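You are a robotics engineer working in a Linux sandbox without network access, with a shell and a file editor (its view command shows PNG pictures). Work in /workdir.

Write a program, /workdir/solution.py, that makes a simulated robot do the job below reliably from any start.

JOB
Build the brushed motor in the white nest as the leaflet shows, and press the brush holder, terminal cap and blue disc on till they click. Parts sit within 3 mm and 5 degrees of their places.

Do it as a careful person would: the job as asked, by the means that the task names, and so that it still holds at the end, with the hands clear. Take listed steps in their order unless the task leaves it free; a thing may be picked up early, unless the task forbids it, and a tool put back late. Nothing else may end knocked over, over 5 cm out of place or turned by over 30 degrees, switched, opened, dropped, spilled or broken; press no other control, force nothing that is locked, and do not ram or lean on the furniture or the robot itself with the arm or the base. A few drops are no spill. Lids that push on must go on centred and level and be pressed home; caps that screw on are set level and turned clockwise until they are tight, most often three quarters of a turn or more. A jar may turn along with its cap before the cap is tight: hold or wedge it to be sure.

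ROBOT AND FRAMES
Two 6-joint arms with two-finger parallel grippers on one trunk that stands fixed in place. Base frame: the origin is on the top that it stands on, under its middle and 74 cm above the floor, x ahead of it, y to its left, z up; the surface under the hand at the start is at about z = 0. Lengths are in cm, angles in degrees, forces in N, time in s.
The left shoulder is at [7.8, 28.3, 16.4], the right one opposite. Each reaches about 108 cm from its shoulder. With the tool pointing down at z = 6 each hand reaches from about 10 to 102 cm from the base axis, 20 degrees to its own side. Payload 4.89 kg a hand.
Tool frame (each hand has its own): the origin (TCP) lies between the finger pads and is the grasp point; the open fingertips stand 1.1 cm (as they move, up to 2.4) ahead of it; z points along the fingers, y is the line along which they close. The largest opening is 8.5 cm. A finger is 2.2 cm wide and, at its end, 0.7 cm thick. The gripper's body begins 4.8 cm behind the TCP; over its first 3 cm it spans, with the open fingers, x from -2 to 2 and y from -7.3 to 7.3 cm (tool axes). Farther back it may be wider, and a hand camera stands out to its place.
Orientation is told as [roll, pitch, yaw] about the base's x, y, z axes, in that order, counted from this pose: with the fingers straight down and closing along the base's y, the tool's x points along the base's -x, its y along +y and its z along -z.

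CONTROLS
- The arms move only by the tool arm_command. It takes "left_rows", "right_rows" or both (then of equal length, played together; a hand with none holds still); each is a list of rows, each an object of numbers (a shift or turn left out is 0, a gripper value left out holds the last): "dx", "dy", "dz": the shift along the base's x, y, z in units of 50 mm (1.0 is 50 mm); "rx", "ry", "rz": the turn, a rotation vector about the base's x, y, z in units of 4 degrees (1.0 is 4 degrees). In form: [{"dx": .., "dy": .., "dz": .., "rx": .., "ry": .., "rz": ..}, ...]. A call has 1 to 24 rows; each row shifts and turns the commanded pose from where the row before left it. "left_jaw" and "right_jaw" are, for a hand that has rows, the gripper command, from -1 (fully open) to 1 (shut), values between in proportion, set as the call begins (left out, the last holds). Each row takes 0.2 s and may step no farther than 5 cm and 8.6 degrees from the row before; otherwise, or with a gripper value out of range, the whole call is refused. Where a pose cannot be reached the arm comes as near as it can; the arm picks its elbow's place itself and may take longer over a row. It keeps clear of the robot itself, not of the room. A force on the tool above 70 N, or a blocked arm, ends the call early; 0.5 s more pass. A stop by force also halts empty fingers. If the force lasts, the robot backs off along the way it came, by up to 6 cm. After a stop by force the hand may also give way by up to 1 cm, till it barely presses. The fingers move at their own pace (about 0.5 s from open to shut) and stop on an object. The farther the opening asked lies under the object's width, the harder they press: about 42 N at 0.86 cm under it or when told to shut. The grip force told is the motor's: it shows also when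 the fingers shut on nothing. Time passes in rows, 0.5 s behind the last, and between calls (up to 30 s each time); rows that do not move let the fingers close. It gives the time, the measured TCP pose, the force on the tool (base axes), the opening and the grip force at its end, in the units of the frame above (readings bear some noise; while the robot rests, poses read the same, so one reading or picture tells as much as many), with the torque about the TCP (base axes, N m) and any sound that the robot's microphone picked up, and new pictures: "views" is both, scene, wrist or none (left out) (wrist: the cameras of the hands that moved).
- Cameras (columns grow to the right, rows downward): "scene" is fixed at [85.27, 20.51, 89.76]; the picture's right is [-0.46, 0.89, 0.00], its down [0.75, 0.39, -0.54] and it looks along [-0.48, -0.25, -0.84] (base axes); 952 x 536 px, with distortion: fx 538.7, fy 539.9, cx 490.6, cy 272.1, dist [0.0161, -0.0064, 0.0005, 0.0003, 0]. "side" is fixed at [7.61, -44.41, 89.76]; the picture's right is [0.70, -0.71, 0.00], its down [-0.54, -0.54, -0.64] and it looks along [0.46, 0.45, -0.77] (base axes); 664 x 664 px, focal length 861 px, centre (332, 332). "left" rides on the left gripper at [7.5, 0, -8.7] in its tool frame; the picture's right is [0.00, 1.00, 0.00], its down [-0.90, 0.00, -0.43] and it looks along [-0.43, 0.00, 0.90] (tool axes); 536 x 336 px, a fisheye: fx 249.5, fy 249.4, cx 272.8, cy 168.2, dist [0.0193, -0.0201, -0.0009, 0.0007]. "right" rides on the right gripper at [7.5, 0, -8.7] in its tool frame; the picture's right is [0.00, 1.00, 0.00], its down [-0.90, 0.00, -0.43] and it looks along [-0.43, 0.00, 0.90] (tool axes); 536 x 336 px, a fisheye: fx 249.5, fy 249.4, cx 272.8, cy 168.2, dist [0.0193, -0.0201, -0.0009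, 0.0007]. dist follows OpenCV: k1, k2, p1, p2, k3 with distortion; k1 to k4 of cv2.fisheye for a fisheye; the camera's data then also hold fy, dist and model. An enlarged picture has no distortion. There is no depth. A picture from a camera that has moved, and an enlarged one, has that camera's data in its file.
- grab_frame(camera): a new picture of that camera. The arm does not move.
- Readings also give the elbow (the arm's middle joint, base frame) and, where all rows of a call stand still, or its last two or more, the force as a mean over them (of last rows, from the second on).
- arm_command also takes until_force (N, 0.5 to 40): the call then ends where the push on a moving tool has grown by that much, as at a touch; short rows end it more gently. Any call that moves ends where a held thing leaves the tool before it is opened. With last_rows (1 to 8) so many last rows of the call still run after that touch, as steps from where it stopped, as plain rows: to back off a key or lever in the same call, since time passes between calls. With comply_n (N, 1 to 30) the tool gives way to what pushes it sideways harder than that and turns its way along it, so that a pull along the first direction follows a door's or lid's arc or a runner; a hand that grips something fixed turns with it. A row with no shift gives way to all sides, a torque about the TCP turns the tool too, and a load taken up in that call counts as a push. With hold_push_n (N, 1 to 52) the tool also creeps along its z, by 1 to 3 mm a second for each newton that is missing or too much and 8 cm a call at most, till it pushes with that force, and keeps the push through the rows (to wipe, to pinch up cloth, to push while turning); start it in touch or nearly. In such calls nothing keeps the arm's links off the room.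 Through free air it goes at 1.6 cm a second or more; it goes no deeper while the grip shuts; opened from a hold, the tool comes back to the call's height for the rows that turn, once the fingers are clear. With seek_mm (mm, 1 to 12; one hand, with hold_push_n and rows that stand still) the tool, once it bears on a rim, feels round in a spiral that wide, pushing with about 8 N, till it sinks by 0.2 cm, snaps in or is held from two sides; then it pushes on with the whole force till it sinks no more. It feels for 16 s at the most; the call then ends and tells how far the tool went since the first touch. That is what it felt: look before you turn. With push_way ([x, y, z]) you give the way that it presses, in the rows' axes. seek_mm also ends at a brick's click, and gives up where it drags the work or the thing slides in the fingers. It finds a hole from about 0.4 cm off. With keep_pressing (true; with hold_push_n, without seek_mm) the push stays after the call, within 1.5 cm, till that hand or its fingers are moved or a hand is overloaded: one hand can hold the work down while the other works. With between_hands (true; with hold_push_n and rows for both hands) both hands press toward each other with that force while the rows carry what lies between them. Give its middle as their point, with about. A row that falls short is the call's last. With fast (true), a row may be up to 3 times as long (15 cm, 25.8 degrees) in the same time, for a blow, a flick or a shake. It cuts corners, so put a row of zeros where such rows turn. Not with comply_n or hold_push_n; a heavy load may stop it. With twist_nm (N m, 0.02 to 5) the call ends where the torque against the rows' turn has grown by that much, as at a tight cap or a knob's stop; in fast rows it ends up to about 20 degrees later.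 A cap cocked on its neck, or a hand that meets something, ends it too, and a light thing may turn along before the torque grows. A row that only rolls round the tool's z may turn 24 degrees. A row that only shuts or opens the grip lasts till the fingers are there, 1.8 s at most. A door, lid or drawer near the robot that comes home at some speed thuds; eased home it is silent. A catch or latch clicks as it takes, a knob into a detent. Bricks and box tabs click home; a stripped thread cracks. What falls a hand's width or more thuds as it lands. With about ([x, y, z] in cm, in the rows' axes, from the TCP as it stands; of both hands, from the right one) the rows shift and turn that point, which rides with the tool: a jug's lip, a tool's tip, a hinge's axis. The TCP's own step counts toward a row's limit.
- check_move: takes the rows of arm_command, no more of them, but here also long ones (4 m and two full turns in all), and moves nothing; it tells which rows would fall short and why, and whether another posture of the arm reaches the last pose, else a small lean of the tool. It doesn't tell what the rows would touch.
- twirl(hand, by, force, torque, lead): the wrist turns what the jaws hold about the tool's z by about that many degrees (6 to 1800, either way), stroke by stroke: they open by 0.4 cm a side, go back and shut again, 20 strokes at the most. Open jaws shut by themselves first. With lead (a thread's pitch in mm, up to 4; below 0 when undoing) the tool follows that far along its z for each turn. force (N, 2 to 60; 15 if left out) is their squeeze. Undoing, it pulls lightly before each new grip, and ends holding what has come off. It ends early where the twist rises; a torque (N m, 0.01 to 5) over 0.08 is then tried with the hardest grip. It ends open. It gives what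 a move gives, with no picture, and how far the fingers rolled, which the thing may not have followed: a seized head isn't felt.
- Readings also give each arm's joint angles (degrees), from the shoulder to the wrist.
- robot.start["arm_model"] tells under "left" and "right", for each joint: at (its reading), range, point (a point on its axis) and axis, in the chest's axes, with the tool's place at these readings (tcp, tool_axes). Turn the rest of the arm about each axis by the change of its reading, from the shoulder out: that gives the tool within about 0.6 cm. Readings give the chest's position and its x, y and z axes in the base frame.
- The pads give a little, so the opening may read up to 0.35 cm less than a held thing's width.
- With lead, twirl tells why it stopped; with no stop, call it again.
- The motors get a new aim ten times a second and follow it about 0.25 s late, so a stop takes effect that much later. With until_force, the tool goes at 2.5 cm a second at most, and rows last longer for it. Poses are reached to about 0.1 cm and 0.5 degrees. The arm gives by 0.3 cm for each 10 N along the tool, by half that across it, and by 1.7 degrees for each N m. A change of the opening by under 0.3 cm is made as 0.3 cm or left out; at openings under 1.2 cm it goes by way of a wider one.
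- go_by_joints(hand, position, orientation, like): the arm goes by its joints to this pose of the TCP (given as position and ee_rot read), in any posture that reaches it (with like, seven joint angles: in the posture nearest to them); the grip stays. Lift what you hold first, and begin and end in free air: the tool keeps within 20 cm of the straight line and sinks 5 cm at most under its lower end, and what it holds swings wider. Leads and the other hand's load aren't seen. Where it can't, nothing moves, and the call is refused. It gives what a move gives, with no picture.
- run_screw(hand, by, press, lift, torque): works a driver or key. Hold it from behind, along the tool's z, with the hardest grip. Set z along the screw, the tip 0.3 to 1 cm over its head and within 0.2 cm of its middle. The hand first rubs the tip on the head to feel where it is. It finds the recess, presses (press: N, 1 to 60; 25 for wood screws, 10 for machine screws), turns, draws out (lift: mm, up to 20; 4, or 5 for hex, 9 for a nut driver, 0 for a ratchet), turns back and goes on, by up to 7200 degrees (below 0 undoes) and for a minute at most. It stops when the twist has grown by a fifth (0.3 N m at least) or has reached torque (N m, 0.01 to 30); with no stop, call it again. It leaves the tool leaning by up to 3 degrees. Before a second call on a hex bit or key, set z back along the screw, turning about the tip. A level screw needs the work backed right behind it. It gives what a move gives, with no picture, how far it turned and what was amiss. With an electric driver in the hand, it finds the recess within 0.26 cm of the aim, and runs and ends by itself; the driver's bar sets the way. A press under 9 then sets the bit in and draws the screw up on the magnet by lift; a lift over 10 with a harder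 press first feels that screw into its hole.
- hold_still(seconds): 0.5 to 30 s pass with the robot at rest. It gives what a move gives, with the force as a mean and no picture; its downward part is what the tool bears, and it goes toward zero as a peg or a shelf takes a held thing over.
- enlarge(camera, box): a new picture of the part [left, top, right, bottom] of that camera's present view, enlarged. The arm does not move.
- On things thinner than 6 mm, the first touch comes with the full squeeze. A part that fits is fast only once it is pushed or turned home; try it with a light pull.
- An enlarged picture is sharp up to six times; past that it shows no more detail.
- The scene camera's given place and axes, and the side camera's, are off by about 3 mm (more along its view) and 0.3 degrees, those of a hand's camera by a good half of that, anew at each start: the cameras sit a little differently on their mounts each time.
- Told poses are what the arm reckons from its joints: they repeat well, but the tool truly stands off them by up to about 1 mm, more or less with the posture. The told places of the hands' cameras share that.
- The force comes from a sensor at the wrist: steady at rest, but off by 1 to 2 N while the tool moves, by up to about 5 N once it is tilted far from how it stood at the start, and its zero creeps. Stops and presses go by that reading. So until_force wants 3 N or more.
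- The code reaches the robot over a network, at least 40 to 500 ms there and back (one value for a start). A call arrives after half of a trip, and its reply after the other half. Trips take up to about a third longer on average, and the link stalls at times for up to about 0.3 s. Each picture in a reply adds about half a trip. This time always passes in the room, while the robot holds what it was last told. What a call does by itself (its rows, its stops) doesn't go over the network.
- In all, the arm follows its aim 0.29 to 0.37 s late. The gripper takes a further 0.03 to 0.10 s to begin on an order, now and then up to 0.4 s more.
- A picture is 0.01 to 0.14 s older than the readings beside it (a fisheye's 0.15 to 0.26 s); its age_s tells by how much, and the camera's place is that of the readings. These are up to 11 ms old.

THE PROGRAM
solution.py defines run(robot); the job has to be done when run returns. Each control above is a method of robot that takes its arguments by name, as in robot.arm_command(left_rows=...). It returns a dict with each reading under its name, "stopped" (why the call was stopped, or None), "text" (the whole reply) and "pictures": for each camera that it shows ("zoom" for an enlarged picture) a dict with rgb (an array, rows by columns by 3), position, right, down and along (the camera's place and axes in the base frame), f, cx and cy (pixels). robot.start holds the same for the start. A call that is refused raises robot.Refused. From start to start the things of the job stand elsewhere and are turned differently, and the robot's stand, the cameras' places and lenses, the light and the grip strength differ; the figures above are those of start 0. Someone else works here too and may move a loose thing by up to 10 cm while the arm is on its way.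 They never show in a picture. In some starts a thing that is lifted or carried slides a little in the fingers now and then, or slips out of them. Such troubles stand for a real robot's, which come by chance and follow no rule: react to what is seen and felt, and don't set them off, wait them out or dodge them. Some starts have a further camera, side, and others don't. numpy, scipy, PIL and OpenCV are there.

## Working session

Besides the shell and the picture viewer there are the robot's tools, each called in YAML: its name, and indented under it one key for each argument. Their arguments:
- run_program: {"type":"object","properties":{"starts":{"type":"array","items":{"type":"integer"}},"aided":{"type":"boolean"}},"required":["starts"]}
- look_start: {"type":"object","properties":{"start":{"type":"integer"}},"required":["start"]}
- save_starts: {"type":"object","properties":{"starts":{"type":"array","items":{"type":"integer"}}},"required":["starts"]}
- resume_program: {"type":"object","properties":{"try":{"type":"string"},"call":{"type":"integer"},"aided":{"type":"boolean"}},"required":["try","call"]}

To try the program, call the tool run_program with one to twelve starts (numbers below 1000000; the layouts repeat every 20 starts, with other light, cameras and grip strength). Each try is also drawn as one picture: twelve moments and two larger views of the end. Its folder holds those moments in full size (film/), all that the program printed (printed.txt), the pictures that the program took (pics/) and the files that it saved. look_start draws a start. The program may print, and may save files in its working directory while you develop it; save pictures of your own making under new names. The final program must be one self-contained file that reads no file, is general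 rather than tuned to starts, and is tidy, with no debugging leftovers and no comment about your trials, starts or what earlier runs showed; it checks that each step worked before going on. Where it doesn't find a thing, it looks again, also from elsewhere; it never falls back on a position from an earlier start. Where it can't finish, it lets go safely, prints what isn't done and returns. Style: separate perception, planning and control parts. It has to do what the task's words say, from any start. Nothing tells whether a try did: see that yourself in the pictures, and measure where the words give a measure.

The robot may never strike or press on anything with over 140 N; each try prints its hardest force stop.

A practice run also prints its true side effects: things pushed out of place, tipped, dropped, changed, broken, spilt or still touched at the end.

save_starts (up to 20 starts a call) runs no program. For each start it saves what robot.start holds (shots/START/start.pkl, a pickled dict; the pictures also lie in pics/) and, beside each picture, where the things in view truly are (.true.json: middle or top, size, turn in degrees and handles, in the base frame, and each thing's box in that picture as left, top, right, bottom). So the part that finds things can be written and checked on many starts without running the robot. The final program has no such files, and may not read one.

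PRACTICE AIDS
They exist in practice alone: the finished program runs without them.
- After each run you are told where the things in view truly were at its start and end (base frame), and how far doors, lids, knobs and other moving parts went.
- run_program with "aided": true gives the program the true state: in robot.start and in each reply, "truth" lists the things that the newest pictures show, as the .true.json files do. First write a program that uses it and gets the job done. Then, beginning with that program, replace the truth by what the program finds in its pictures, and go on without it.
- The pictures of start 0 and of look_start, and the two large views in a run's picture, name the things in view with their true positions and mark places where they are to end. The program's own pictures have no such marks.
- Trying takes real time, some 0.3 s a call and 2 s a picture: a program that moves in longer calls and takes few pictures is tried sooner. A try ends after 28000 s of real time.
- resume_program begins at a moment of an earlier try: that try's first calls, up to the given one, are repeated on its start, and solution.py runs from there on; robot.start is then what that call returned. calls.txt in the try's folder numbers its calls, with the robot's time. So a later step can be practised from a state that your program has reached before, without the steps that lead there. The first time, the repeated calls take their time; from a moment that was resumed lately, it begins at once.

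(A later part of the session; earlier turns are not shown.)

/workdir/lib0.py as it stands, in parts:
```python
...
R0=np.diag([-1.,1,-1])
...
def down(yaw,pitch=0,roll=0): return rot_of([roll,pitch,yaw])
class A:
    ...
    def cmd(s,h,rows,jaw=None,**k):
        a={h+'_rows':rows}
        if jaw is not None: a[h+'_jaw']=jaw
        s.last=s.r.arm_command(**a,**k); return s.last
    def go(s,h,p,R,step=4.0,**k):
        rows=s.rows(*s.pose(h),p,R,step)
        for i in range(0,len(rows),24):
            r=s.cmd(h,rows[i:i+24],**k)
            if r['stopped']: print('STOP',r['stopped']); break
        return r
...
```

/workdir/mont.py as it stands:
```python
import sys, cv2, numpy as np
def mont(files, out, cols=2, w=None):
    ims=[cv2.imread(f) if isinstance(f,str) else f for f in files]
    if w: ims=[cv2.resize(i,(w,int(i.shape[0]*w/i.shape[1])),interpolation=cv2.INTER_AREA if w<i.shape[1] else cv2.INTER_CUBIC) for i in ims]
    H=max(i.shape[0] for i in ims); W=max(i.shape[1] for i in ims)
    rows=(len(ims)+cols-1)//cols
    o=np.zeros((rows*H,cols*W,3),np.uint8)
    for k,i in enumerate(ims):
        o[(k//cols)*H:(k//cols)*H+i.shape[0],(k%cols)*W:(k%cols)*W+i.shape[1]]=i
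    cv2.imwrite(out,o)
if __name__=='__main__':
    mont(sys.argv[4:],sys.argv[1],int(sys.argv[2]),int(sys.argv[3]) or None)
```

View /tmp/m1.png

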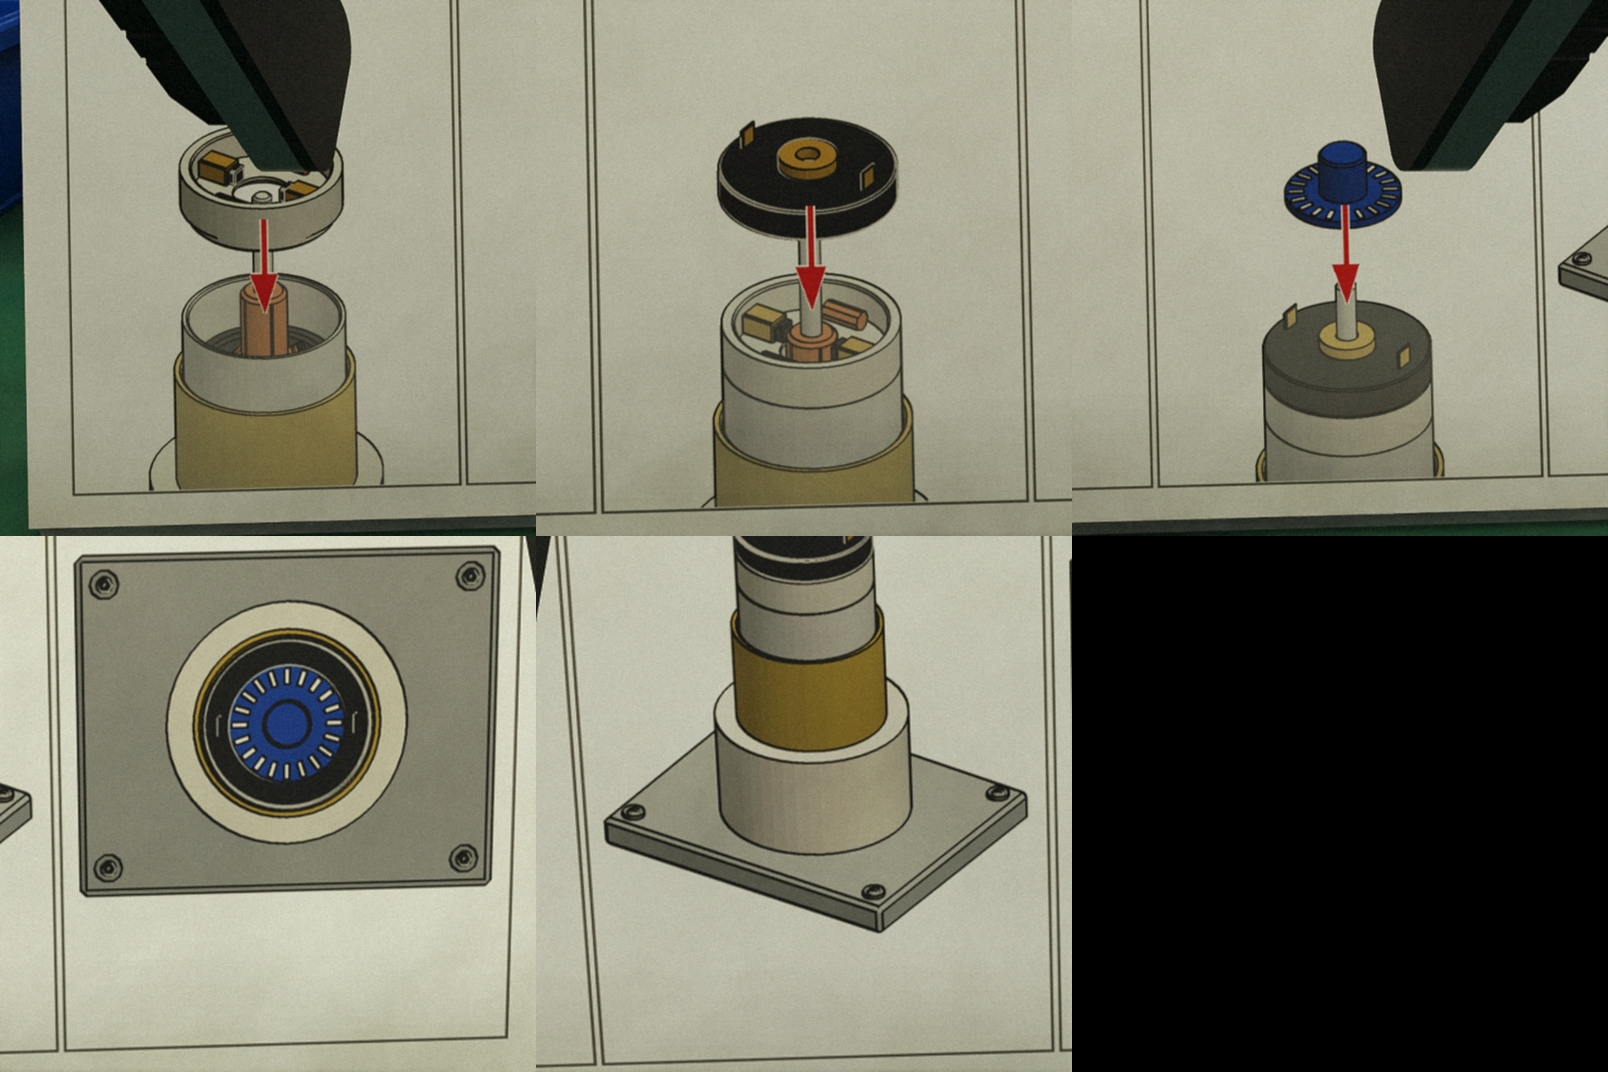

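View /tmp/m2.png

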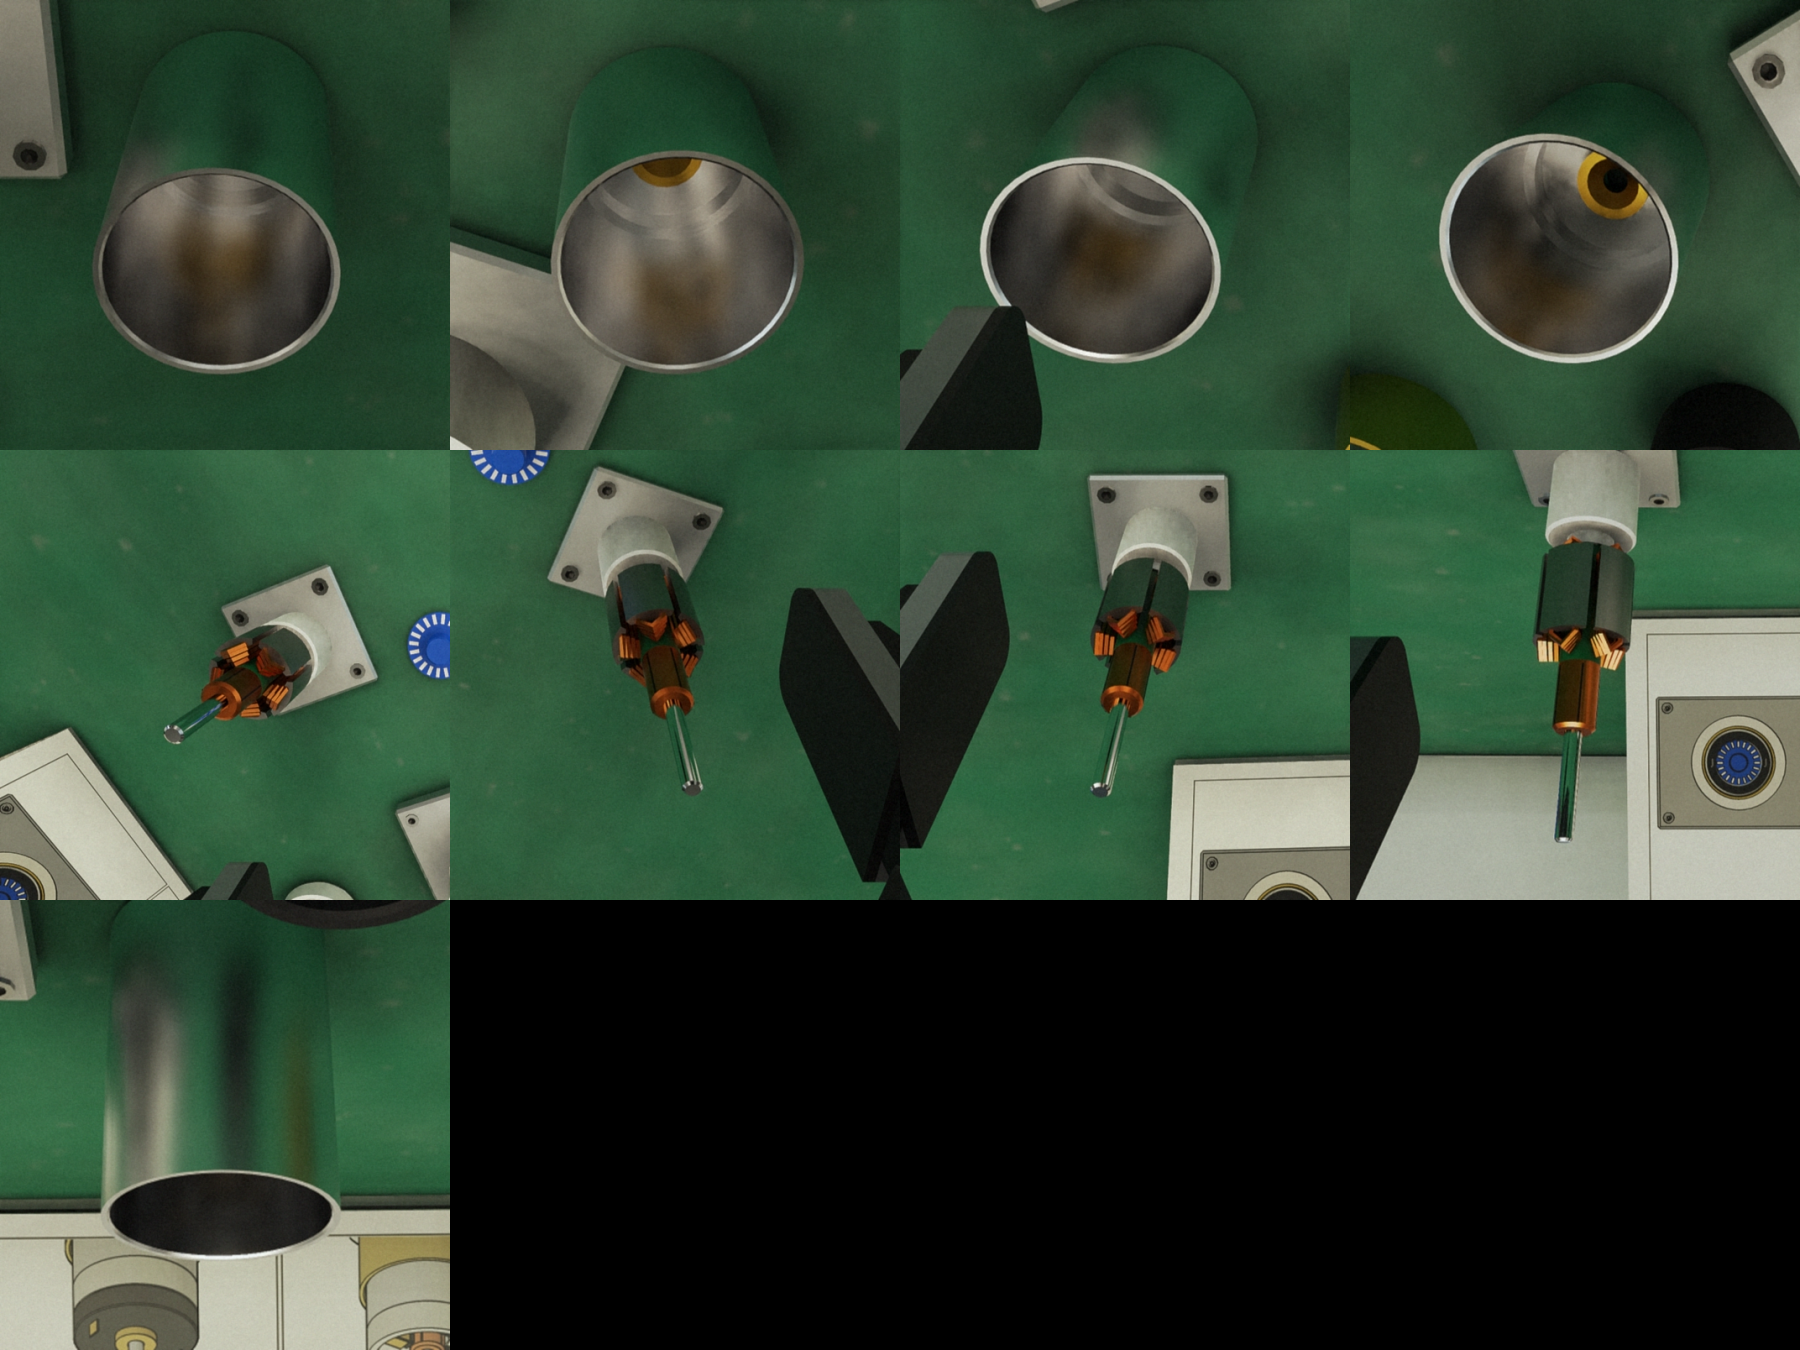

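```bash
cd /workdir; cat > vis0.py <<'E'
import numpy as np, cv2
from scipy.spatial.transform import Rotation as Rot
from scipy.ndimage import map_coordinates, gaussian_filter
class V:
    def __init__(s,p,m=None):
        s.p=p; s.rgb=p['rgb']; s.f=p['f']; s.c=np.array([p['cx'],p['cy']])
        R=np.array([p['right'],p['down'],p['along']]).T
        u,_,vt=np.linalg.svd(R); s.R0=u@vt; s.t0=np.array(p['position'],float); s.set(m)
    def set(s,m):
        if m is None: m=np.zeros(6)
        s.R=s.R0@Rot.from_rotvec(np.radians(m[3:])).as_matrix(); s.t=s.t0+s.R0@m[:3]; return s
    def proj(s,P):
        v=(np.asarray(P)-s.t)@s.R
        return s.c+s.f*v[...,:2]/v[...,2:]
    def ray(s,uv):
        uv=np.asarray(uv,float); d=np.concatenate([(uv-s.c)/s.f,np.ones(uv.shape[:-1]+(1,))],-1)
        return d@s.R.T
    def hit(s,uv,z):
        d=s.ray(uv); return s.t+d*((z-s.t[2])/d[...,2:])
    def samp(s,P):
        uv=s.proj(P).astype(np.float32); return cv2.remap(s.rgb,uv[...,0],uv[...,1],cv2.INTER_LINEAR)
    def rect(s,c,half,res):
        g=np.arange(-half,half+res/2,res); X,Y=np.meshgrid(g,g,indexing='ij')
        return s.samp(np.stack([X+c[0],Y+c[1],X*0+c[2]],-1))
E
cat > /tmp/a.py <<'E'
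import pickle,sys; sys.path.insert(0,'/workdir')
from mont import mont; from vis0 import *
D=[d for d in pickle.load(open('runs/005_start0/geo.pkl','rb')) if d['pic'] and d['name']!='leaf']
C={'nest':([32,0,4.6],4),'can':([35.1,8.8,6],2.6),'sleeve':([32.1,18.2,3.2],2.8),'magnet':([27.8,10.4,3.6],2.5),'brush':([42.7,-.4,1.5],2.6),'cap':([24.7,-12.1,1.1],2.6),'disc':([31.2,-11.8,.2],2)}
ims=[]
for n in ['nest','sleeve','magnet','brush','cap','disc']:
    ds=[d for d in D if d['name']==n]
    for d in [ds[0],ds[-2],ds[-1]]:
        ims.append(cv2.convertScaleAbs(d['pic']['rgb'][:,:,::-1],alpha=2.0 if n in('magnet','cap') else 1))
mont(ims,'/tmp/m1.png',6,320)
E
python3 /tmp/a.py
```

```text
(no output)
```

View /tmp/m1.png

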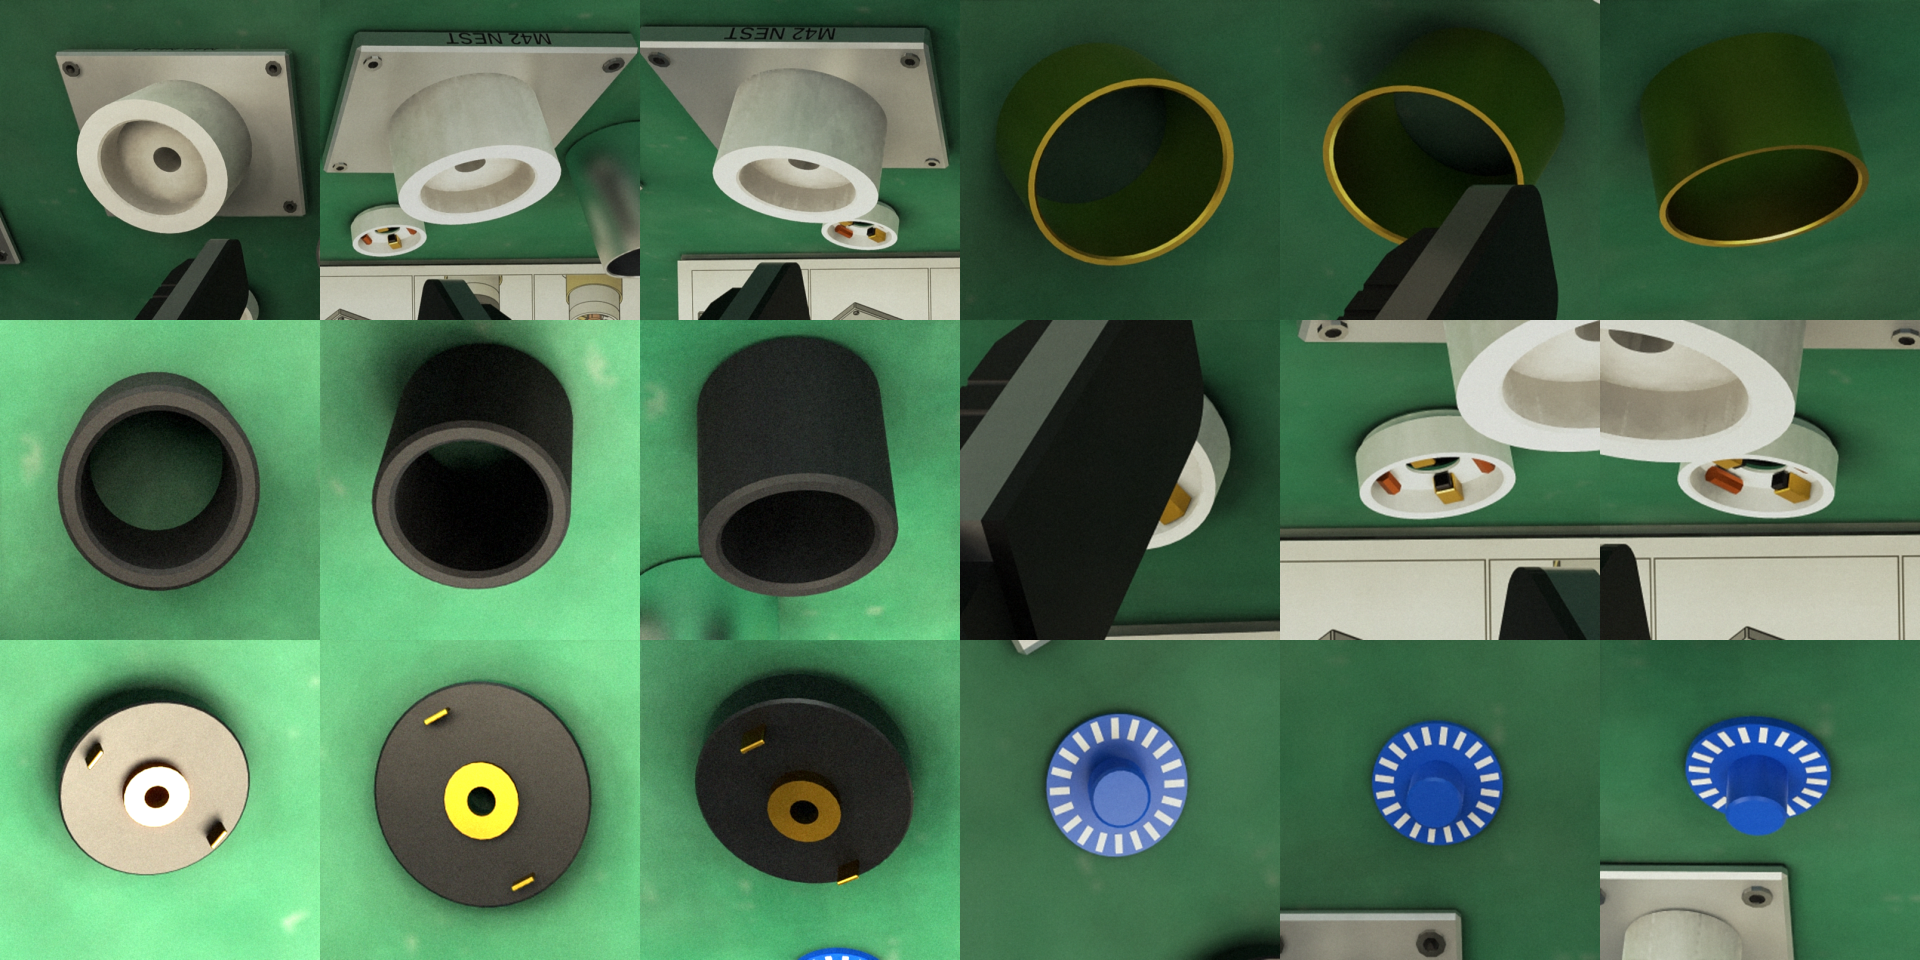

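```bash
cd /workdir; cat >> vis0.py <<'E'
def feat(rgb,s=1.0):
    g=np.sqrt(rgb.astype(np.float32)/255+0.01)
    return cv2.GaussianBlur(g,(0,0),s)
def ring(c,r,n=90):
    a=np.linspace(0,2*np.pi,n,endpoint=False); return np.stack([c[0]+r*np.cos(a),c[1]+r*np.sin(a),c[2]+0*a],-1)
def normals(uv):
    t=np.roll(uv,-1,-2)-np.roll(uv,1,-2); n=np.stack([t[...,1],-t[...,0]],-1); n/=np.linalg.norm(n,axis=-1,keepdims=True)
    s=np.sign(((uv-uv.mean(-2,keepdims=True))*n).sum((-1,-2)))
    return n*s[...,None,None]
def sample(F,uv):
    uv=uv.astype(np.float32); sh=uv.shape[:-1]; u=uv.reshape(-1,uv.shape[-2],2)
    return cv2.remap(F,u[...,0],u[...,1],cv2.INTER_LINEAR,borderMode=cv2.BORDER_REPLICATE).reshape(sh+(-1,))
def support(v,F,P):
    uv=v.proj(P); n=normals(uv); g=np.linalg.norm(sample(F,uv+n)-sample(F,uv-n),axis=-1)
    return np.minimum(g,0.08).mean(-1)
def snap(v,F,P,w):
    uv=v.proj(P); n=normals(uv); s=np.arange(-w-1,w+1.01,.25)
    pr=sample(F,uv[:,None]+n[:,None]*s[None,:,None]); g=np.linalg.norm(pr[:,4:]-pr[:,:-4],axis=-1); s=s[2:-2]
    k=g.argmax(1); ok=(k>0)&(k<g.shape[1]-1)&(g.max(1)>0.012); k=np.clip(k,1,g.shape[1]-2); i=np.arange(len(k))
    a,b,c=g[i,k-1],g[i,k],g[i,k+1]; d=s[k]+.25*np.clip(.5*(a-c)/(a-2*b+c-1e-9),-1,1)
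    return uv+n*d[:,None],n,ok
E
cat > geo.py <<'E'
import pickle,sys
from mont import mont; from vis0 import *
from scipy.optimize import least_squares
D=[d for d in pickle.load(open('runs/005_start0/geo.pkl','rb')) if d['pic'] and d['name']!='leaf']
XY={'nest':[32,0],'can':[35.1,8.8],'sleeve':[32.1,18.2],'cap':[24.7,-12.1],'magnet':[27.8,10.4],'brush':[42.7,-.4],'disc':[31.2,-11.8],'rotor':[37,-14]}
for d in D: d['v']=V(d['pic']); d['F']=feat(d['pic']['rgb'])
def scan(n,rs,zs,tol):
    out=np.zeros((len(zs),len(rs)))
    for d in D:
        if d['name']!=n: continue
        for i,z in enumerate(zs):
            P=np.stack([ring([*XY[n],z],r) for r in rs]); out[i]+=support(d['v'],d['F'],P)
    return out
if __name__=='__main__':
  for n,z,rs in [('nest',4.5,(2.8,3.4)),('can',6,(2.0,2.2)),('sleeve',3.2,(2.25,2.4)),('cap',1.3,(.55,.8))]:
    for d in D:
        if d['name']!=n: continue
        best=(0,)
        g=np.arange(-.9,.91,.03) if n=='nest' else np.arange(-.45,.46,.02)
        for r in np.arange(*rs,.02):
            P=ring([*XY[n],z],r,48)[None,None]+np.stack(np.meshgrid(g,g,[0],indexing='ij'),-1)
            s=support(d['v'],feat(d['pic']['rgb'],1.5),P); k=np.unravel_index(s.argmax(),s.shape)
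            if s.max()>best[0]: best=(s.max(),r,g[k[0]],g[k[1]])
        d['c']=np.array([XY[n][0]+best[2],XY[n][1]+best[3],z]); print(n,d['tag'],np.round(best,3),np.round(d['v'].t,1))
E
python3 geo.py
```

```text
nest 0 [ 0.078  2.92  -0.27   0.12 ] [24.5 10.  20.8]
nest 1 [ 0.068  2.94  -0.15   0.33 ] [31.4 16.  20.8]
nest 3 [0.043 2.94  0.06  0.12 ] [37.5  2.3 22.8]
nest 4 [ 0.075  2.96   0.06  -0.09 ] [ 36.5 -12.6  24.8]
nest 5 [ 0.077  2.96  -0.03  -0.24 ] [ 28.4 -16.   24.8]
nest 7 [ 0.073  2.96  -0.21  -0.24 ] [21.4 -9.9 24.8]
nest 8 [ 0.077  2.92  -0.39  -0.33 ] [ 12.9 -10.   16. ]
nest 9 [ 0.078  2.94  -0.45   0.12 ] [12.8  8.  14.9]
can 0 [ 0.072  2.08  -0.19  -0.05 ] [24.5 10.  20.8]
can 1 [ 0.071  2.    -0.11   0.19 ] [31.4 16.  20.8]
can 2 [ 0.077  2.08  -0.05  -0.09 ] [27.4  2.  20.8]
can 3 [0.08 2.06 0.07 0.01] [37.5  2.3 22.8]
can 9 [ 0.067  2.    -0.41  -0.01 ] [12.8  8.  14.9]
sleeve 0 [ 0.08  2.29 -0.17 -0.13] [24.5 10.  20.8]
sleeve 2 [ 0.08  2.29 -0.01 -0.13] [27.4  2.  20.8]
sleeve 3 [ 0.059  2.33   0.05  -0.01 ] [37.5  2.3 22.8]
sleeve 9 [ 0.08  2.29 -0.23 -0.21] [12.8  8.  14.9]
cap 4 [0.08 0.69 0.11 0.13] [ 36.5 -12.6  24.8]
cap 5 [0.08 0.67 0.09 0.01] [ 28.4 -16.   24.8]
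cap 6 [ 0.08  0.67 -0.07  0.11] [28.5 -1.9 24.8]
cap 7 [ 0.08  0.69 -0.05 -0.01] [21.4 -9.9 24.8]
cap 8 [ 0.08  0.69 -0.03 -0.03] [ 12.9 -10.   16. ]
```

```bash
cd /workdir; cat > geo2.py <<'E'
from geo import *
import geo
G={'nest':[3.0,4.35],'can':[2.1,6.0],'sleeve':[2.35,3.2],'cap':[.69,1.35]}
names=list(G); m=np.zeros(6); obs=[]
for d in D:
    n=d['name']
    if n not in G or (n,d['tag'])==('nest',3): continue
    g=np.arange(-.5,.51,.015); r,z=G[n]
    P=ring([*XY[n],z],r,48)[None,None]+np.stack(np.meshgrid(g,g,[0],indexing='ij'),-1)
    s=support(d['v'],feat(d['pic']['rgb'],1.5),P); k=np.unravel_index(s.argmax(),s.shape)
    c=np.array([XY[n][0]+g[k[0]],XY[n][1]+g[k[1]],z])
    for w in (4,2.5,2):
        e,nn,ok=snap(d['v'],d['F'],ring(c,r),w)
        def res(x): 
            h=d['v'].hit(e[ok],z); return np.linalg.norm(h[:,:2]-x[:2],axis=1)-x[2]
        x=least_squares(res,[*c[:2],r],loss='cauchy',f_scale=.01).x; c[:2]=x[:2]; r=x[2]
    rr=res(x); print(n,d['tag'],x.round(3),np.median(abs(rr)).round(4),(abs(rr)<.02).sum())
    obs.append((d,e[ok][abs(rr)<.03]))
tags=sorted({d['tag'] for d,_ in obs})
def res(x,show=False):
    m=x[:6]; o=[]
    for d,e in obs:
        i=names.index(d['name']); cx,cy,r,z=x[6+4*i:10+4*i]; off=x[22+3*tags.index(d['tag']):][:3]
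        d['v'].set(m); d['v'].t=d['v'].t+off; h=d['v'].hit(e,z); q=np.linalg.norm(h[:,:2]-[cx,cy],axis=1)-r; o.append(q/.01/np.sqrt(len(e)/10))
        if show: print(d['name'],d['tag'],np.sqrt((q**2).mean()).round(4),off.round(3))
    o.append(x[22:]/.03); o.append(m/.2); o.append([(x[6+4*1+3]-6)/.003,(x[6+4*2+3]-3.2)/.003])
    return np.concatenate(o)
x0=np.concatenate([m]+[[*XY[n],*G[n]] for n in names]+[np.zeros(3*len(tags))])
x=least_squares(res,x0,loss='soft_l1').x; res(x,True); print(x[:6].round(3)); print(x[6:22].reshape(4,4).round(3))
pickle.dump((x[:6],dict(zip(tags,x[22:].reshape(-1,3))),dict(zip(names,x[6:22].reshape(4,4)))),open('/tmp/cal.pkl','wb'))
E
python3 geo2.py
```

```text
nest 0 [3.1825e+01 3.0000e-02 2.9710e+00] 0.003 89
can 0 [34.904  8.743  2.071] 0.0026 84
sleeve 0 [31.944 18.069  2.303] 0.0022 90
nest 1 [31.836  0.152  2.976] 0.0047 78
can 1 [34.947  8.901  2.071] 0.0025 83
can 2 [35.055  8.691  2.07 ] 0.0024 88
sleeve 2 [32.089 18.072  2.31 ] 0.0027 90
can 3 [35.165  8.82   2.079] 0.0019 90
sleeve 3 [32.166 18.19   2.308] 0.0033 67
nest 4 [3.2023e+01 7.0000e-03 2.9830e+00] 0.0036 83
cap 4 [ 24.854 -11.961   0.699] 0.0025 90
nest 5 [31.999 -0.129  2.983] 0.0039 89
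cap 5 [ 24.807 -12.105   0.696] 0.0021 90
cap 6 [ 24.642 -11.96    0.698] 0.0023 90
nest 7 [31.869 -0.15   2.979] 0.0038 86
cap 7 [ 24.658 -12.099   0.695] 0.0019 90
nest 8 [31.883 -0.2    2.976] 0.0064 83
cap 8 [ 24.642 -12.113   0.691] 0.0023 90
nest 9 [31.775  0.048  2.956] 0.0048 76
can 9 [34.671  8.545  2.025] 0.0217 22
sleeve 9 [31.87  17.984  2.291] 0.0026 80
nest 0 0.0082 [-0.012  0.     0.001]
can 0 0.0118 [-0.012  0.     0.001]
sleeve 0 0.0058 [-0.012  0.     0.001]
nest 1 0.0081 [-0.033 -0.011 -0.019]
can 1 0.0047 [-0.033 -0.011 -0.019]
can 2 0.0047 [-0.014 -0.026 -0.02 ]
sleeve 2 0.0057 [-0.014 -0.026 -0.02 ]
can 3 0.0086 [-0.007 -0.018 -0.002]
sleeve 3 0.0081 [-0.007 -0.018 -0.002]
nest 4 0.0079 [ 0.023  0.01  -0.008]
cap 4 0.0042 [ 0.023  0.01  -0.008]
nest 5 0.0064 [ 0.035  0.006 -0.003]
cap 5 0.0029 [ 0.035  0.006 -0.003]
cap 6 0.0033 [ 0.013  0.003 -0.006]
nest 7 0.0061 [ 0.019 -0.01   0.008]
cap 7 0.0032 [ 0.019 -0.01   0.008]
nest 8 0.0092 [0.01  0.021 0.034]
cap 8 0.0034 [0.01  0.021 0.034]
nest 9 0.0149 [-0.048  0.027  0.041]
can 9 0.0964 [-0.048  0.027  0.041]
sleeve 9 0.0117 [-0.048  0.027  0.041]
[ 0.073  0.109 -0.224  0.019  0.092 -0.211]
[[ 3.1930e+01  3.4000e-02  3.0050e+00  4.4310e+00]
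 [ 3.5066e+01  8.8190e+00  2.1020e+00  6.0010e+00]
 [ 3.2000e+01  1.8289e+01  2.3350e+00  3.1990e+00]
 [ 2.4719e+01 -1.2053e+01  7.0400e-01  1.3370e+00]]
```

```bash
cd /workdir; cat > geo3.py <<'E'
from geo import *
from scipy.ndimage import maximum_filter
m,off,G=pickle.load(open('/tmp/cal.pkl','rb'))
for d in D:
    d['v'].set(m); d['v'].t=d['v'].t+off[d['tag']]
for n in G: XY[n]=list(G[n][:2])
for n,(r,z) in {'magnet':(1.9,3.5),'brush':(2.1,1.5),'disc':(1.45,.18),'rotor':(.6,8.9)}.items():
    g=np.arange(-.2,.21,.01); best=(0,)
    for rr in np.arange(r-.06,r+.07,.02):
      for zz in np.arange(z-.2,z+.21,.05):
        P=ring([*XY[n],zz],rr,48)[None,None]+np.stack(np.meshgrid(g,g,[0],indexing='ij'),-1)
        s=sum(support(d['v'],d['F'],P) for d in D if d['name']==n); k=np.unravel_index(s.argmax(),s.shape)
        if s.max()>best[0]: best=(s.max(),rr,zz,g[k[0]],g[k[1]])
    XY[n]=[XY[n][0]+best[3],XY[n][1]+best[4]]; print(n,np.round(best,3))
ims=[]
for n,(rm,zm) in {'nest':(3.2,4.8),'can':(2.3,6.3),'sleeve':(2.5,3.5),'magnet':(2.1,3.8),'brush':(2.3,1.8),'cap':(2.3,1.8),'disc':(1.6,1.6),'rotor':(1.6,12.4)}.items():
    rs=np.arange(.1,rm,.01); zs=np.arange(-.1,zm,.02); S=scan(n,rs,zs,0)/sum(d['name']==n for d in D)
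    pk=np.argwhere((S==maximum_filter(S,(9,5)))); pk=sorted(pk,key=lambda k:-S[tuple(k)])[:9]
    print(n,' '.join(f'(r{rs[k[1]]:.2f} z{zs[k[0]]:.2f} {S[tuple(k)]*1000:.0f})' for k in pk))
    im=cv2.applyColorMap(np.clip(S[::-1]/S.max()*255,0,255).astype(np.uint8),cv2.COLORMAP_INFERNO)
    ims.append(cv2.resize(im,None,fx=1,fy=2 if n!='rotor' else 1))
mont(ims,'/tmp/m1.png',4)
E
python3 geo3.py
```

```text
magnet [ 0.322  1.92   3.5   -0.05   0.04 ]
brush [ 0.633  2.1    1.55  -0.13   0.05 ]
disc [ 0.389  1.45   0.23   0.    -0.01 ]
rotor [ 0.282  0.6    9.05  -0.04   0.06 ]
nest (r0.58 z3.28 74) (r2.14 z4.36 74) (r3.01 z4.44 72) (r3.01 z1.04 37) (r0.14 z2.50 33) (r0.31 z2.74 33) (r2.12 z3.24 31) (r0.30 z3.68 31) (r1.74 z3.62 30)
can (r1.95 z5.96 74) (r2.10 z6.00 70) (r2.04 z6.12 54) (r0.10 z2.32 36) (r0.72 z1.06 30) (r0.76 z0.98 30) (r0.63 z1.28 30) (r0.44 z1.72 29) (r0.54 z0.92 28)
sleeve (r2.35 z3.20 75) (r2.13 z3.14 74) (r2.19 z3.20 70) (r2.25 z3.28 54) (r2.24 z3.02 52) (r2.34 z0.02 36) (r1.96 z3.42 33) (r2.05 z2.84 31) (r0.13 z0.44 29)
magnet (r1.47 z3.52 71) (r1.91 z3.52 69) (r1.57 z3.62 59) (r1.81 z3.60 59) (r1.90 z0.06 42) (r1.93 z3.16 32) (r1.51 z3.74 31) (r1.55 z3.18 30) (r1.60 z3.24 29)
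brush (r2.10 z1.54 70) (r0.73 z0.76 61) (r1.80 z1.48 56) (r2.11 z0.44 44) (r0.61 z0.92 42) (r0.10 z1.48 39) (r0.16 z1.72 35) (r0.24 z1.64 34) (r0.43 z1.14 34)
cap (r0.26 z1.32 80) (r0.27 z1.32 80) (r0.28 z1.32 80) (r0.70 z1.32 80) (r0.71 z1.32 80) (r0.25 z1.34 80) (r0.26 z1.34 80) (r0.27 z1.34 80) (r0.28 z1.34 80)
disc (r1.46 z0.26 78) (r1.47 z0.10 72) (r0.54 z1.34 59) (r0.60 z1.28 54) (r0.97 z0.26 52) (r0.61 z0.26 32) (r1.25 z1.10 29) (r1.16 z1.44 28) (r1.12 z1.58 28)
rotor (r0.11 z9.02 74) (r0.25 z11.98 73) (r0.61 z9.04 70) (r0.19 z12.04 67) (r0.51 z9.16 65) (r1.41 z6.54 60) (r1.41 z3.04 59) (r1.31 z3.16 59) (r1.18 z6.58 58)
```

```bash
cd /workdir; cat > /tmp/a.py <<'E'
exec(open('geo3.py').read().split('ims=[]')[0])
ims=[]
for n,(rm,zm) in {'cap':(2.3,1.8),'brush':(2.3,1.8),'disc':(1.6,1.6)}.items():
    rs=np.arange(.1,rm,.01); zs=np.arange(-.1,zm,.02); S=scan(n,rs,zs,0)/sum(d['name']==n for d in D)
    S=gaussian_filter(S,.8)
    pk=np.argwhere((S==maximum_filter(S,(9,5)))); pk=sorted(pk,key=lambda k:-S[tuple(k)])[:12]
    print(n,' '.join(f'(r{rs[k[1]]:.2f} z{zs[k[0]]:.2f} {S[tuple(k)]*1000:.0f})' for k in pk))
# side profile of the rotor: plane through the axis facing the camera
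for n,H,W,res,tag in [('rotor',12.5,2,.0125,8),('rotor',12.5,2,.0125,6)]:
    d=[d for d in D if d['name']==n and d['tag']==tag][0]; v=d['v']; u=np.array([*XY[n],0])-v.t; u[2]=0; u/=np.linalg.norm(u); s=np.array([-u[1],u[0],0])
    Z,S=np.meshgrid(np.arange(H,0,-res),np.arange(-W,W,res),indexing='ij')
    im=v.samp(np.array([*XY[n],0])+S[...,None]*s+Z[...,None]*[0,0,1])[:,:,::-1].copy()
    for z in range(13): y=int((H-z)/res); cv2.line(im,(0,y),(30,y),(255,255,255)); cv2.putText(im,str(z),(32,y+4),0,.5,(255,255,255))
    ims.append(im)
for n,tg in [('brush',7),('cap',7),('can',3)]:
    d=[d for d in D if d['name']==n and d['tag']==tg][0]; ims.append(cv2.resize(d['pic']['rgb'][:,:,::-1],(330,330)))
cv2.imwrite('/tmp/m1.png',np.hstack([ims[0][:990],ims[1][:990],np.vstack(ims[2:])]))
E
PYTHONPATH=. python3 /tmp/a.py
```

```text
Traceback (most recent call last):
  File "/tmp/a.py", line 1, in <module>
    exec(open('geo3.py').read().split('ims=[]')[0])
    ~~~~^^^^^^^^^^^^^^^^^^^^^^^^^^^^^^^^^^^^^^^^^^^
  File "<string>", line 1, in <module>
  File "/workdir/geo.py", line 2, in <module>
    from mont import mont; from vis0 import *
    ^^^^^^^^^^^^^^^^^^^^^
  File "/workdir/mont.py", line 1, in <module>
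    import sys, cv2, numpy as np
ModuleNotFoundError: No module named 'cv2'
```

View /tmp/m1.png

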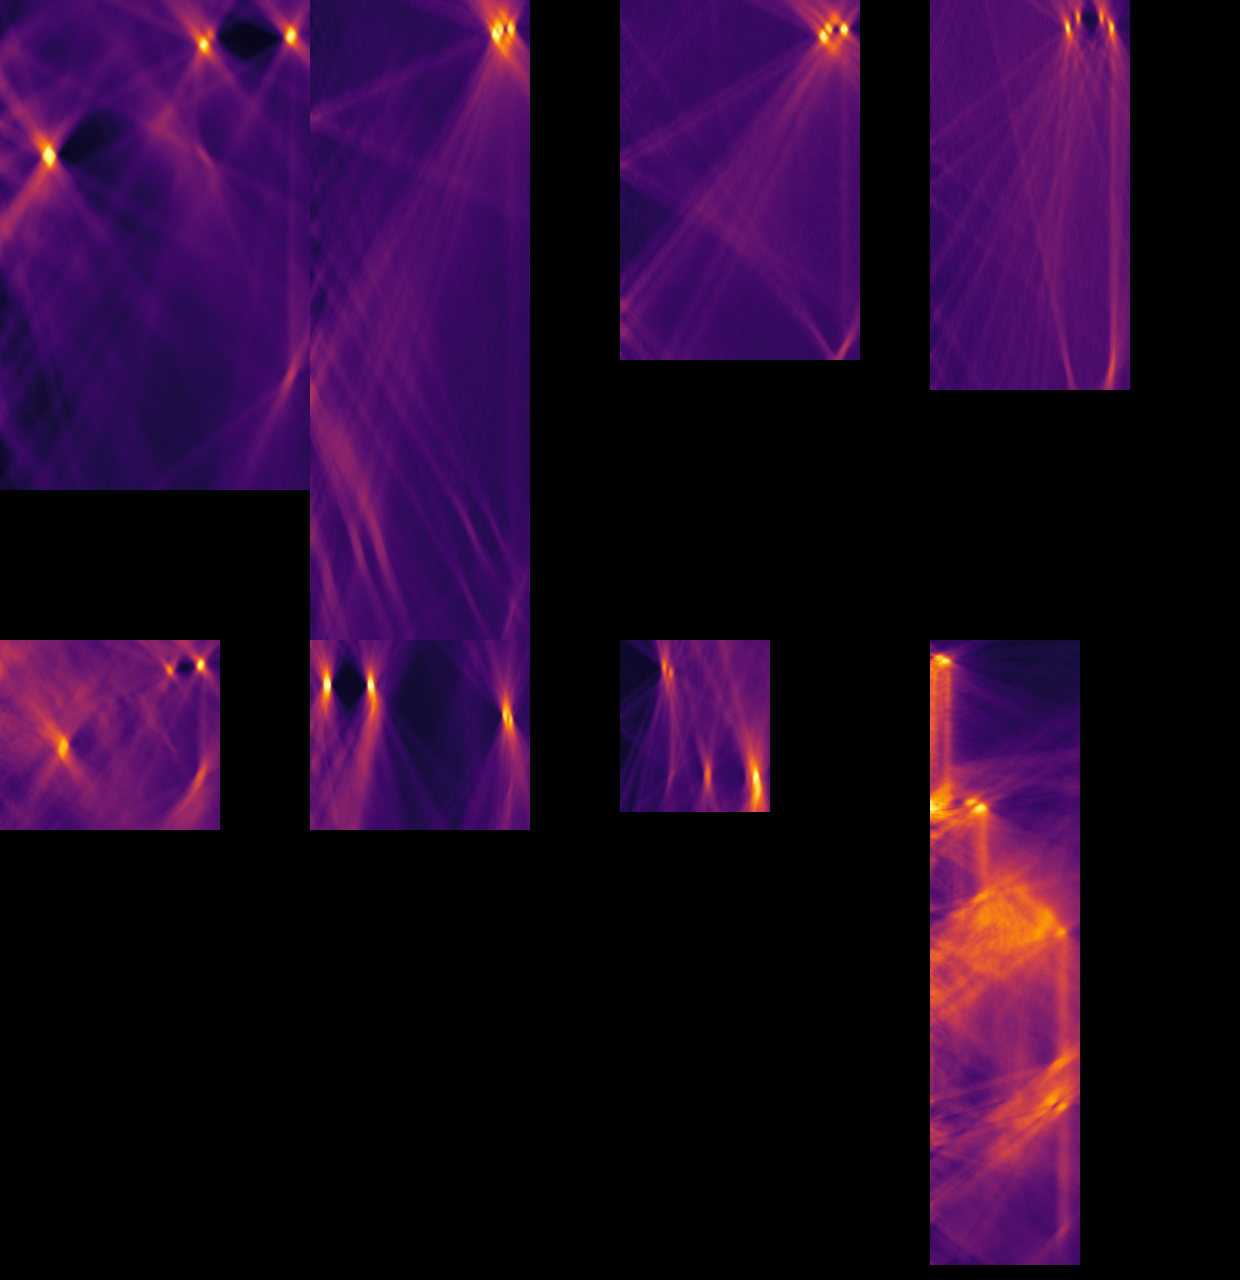

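```bash
cd /workdir; cp /tmp/a.py t.py; python3 t.py
```

```text
magnet [ 0.322  1.92   3.5   -0.05   0.04 ]
brush [ 0.633  2.1    1.55  -0.13   0.05 ]
disc [ 0.389  1.45   0.23   0.    -0.01 ]
rotor [ 0.282  0.6    9.05  -0.04   0.06 ]
cap (r0.27 z1.34 80) (r0.70 z1.34 80) (r2.05 z1.04 73) (r2.10 z0.98 69) (r0.64 z0.60 36) (r0.10 z1.76 34) (r0.10 z0.92 33) (r0.13 z0.56 31) (r2.10 z0.28 31) (r0.35 z0.02 31) (r0.53 z-0.10 30) (r0.45 z0.16 29)
brush (r2.10 z1.54 69) (r0.73 z0.74 60) (r1.80 z1.48 53) (r2.11 z0.44 43) (r0.10 z1.48 38) (r0.16 z1.70 34) (r0.23 z1.64 34) (r1.92 z1.78 33) (r0.88 z1.22 32) (r0.68 z1.18 31) (r0.96 z1.12 30) (r0.11 z0.98 29)
disc (r1.46 z0.24 77) (r0.54 z1.34 56) (r0.60 z1.28 52) (r0.97 z0.26 51) (r0.61 z0.26 31) (r1.25 z1.08 29) (r1.12 z1.60 28) (r1.16 z1.44 28) (r1.19 z0.86 28) (r1.09 z1.04 27) (r1.06 z-0.10 26) (r0.87 z1.52 26)
```

View /tmp/m1.png

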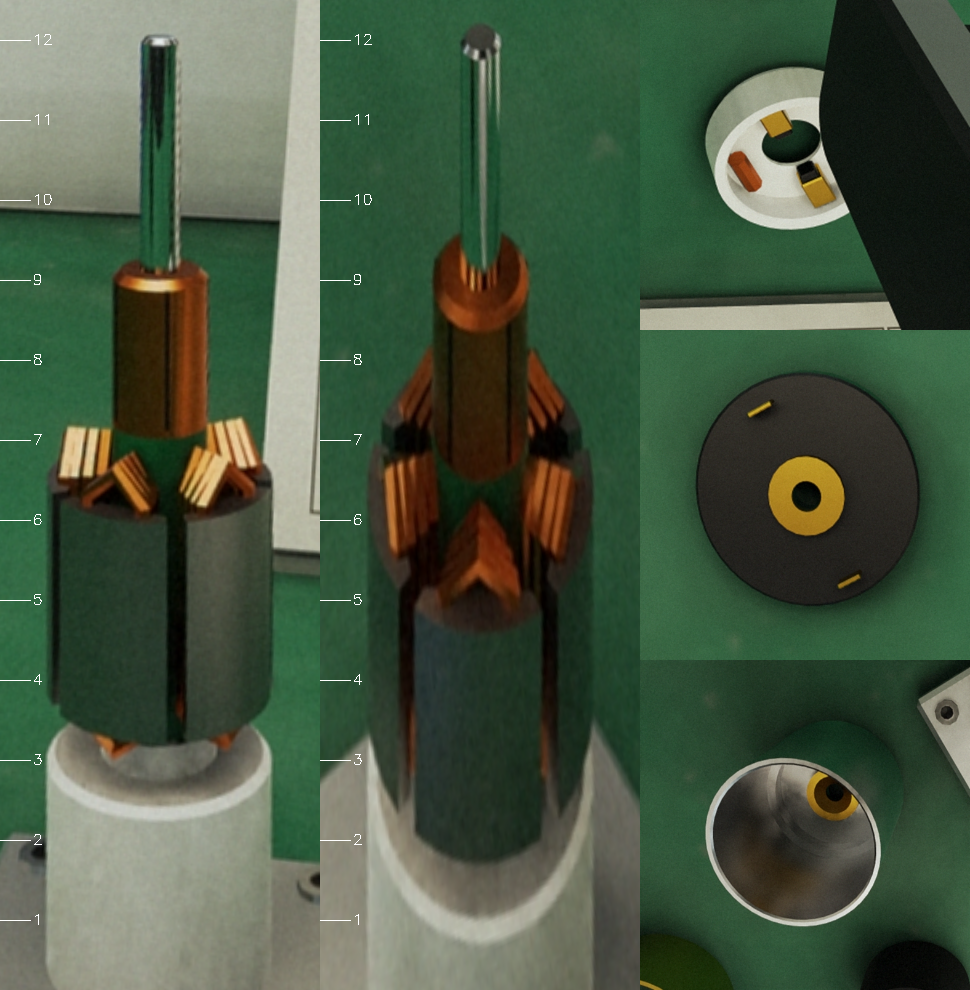

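```bash
cd /workdir
cat lib0.py > solution.py; cat >> solution.py <<'E'
def run(robot):
    a=A(robot); h='right'
    a.go(h,[45,-20,36],down(0)); a.go(h,[30,-25,20],down(0)); a.cmd(h,[{}])
    def st(tag):
        l=a.last; print(tag,l[h+'_position'],l[h+'_ee_rot'],l[h+'_joint angles'],l[h+'_contact_force'],l['stopped'],l[h+'_opening'])
    st('start')
    for j in [-1,-.5,-.1,0.1,.3,.7,.9,1]:
        a.cmd(h,[{}],jaw=j)
        a.go(h,[30,-25,3.2],down(0))
        r=a.cmd(h,[dict(dz=-.04)]*14,until_force=5); st(f'touch {j}')
        r=a.cmd(h,[{}]*2); st('   rest')
        a.cmd(h,[dict(dz=.3)])
    a.go(h,[30,-25,16],down(0)); a.go(h,[32,0,16],down(0)); st('here')
    for ax in 'xyz':
        for s in [1]*6+[-1]*6:
            a.cmd(h,[{'d'+ax:s*.03/5}]); st(f'{ax}{s}')
    for d in [(.2,0,0),(-.2,0,0),(0,.2,0),(0,-.2,0),(0,0,.4),(0,0,-.2),(0,0,-.2),(0,0,-.2),(0,0,.2)]:
        a.cmd(h,[dict(dx=d[0],dy=d[1],dz=d[2])]); st(d)
        a.cmd(h,[{}]*3); st('   wait')
E
```

```text
(no output)
```

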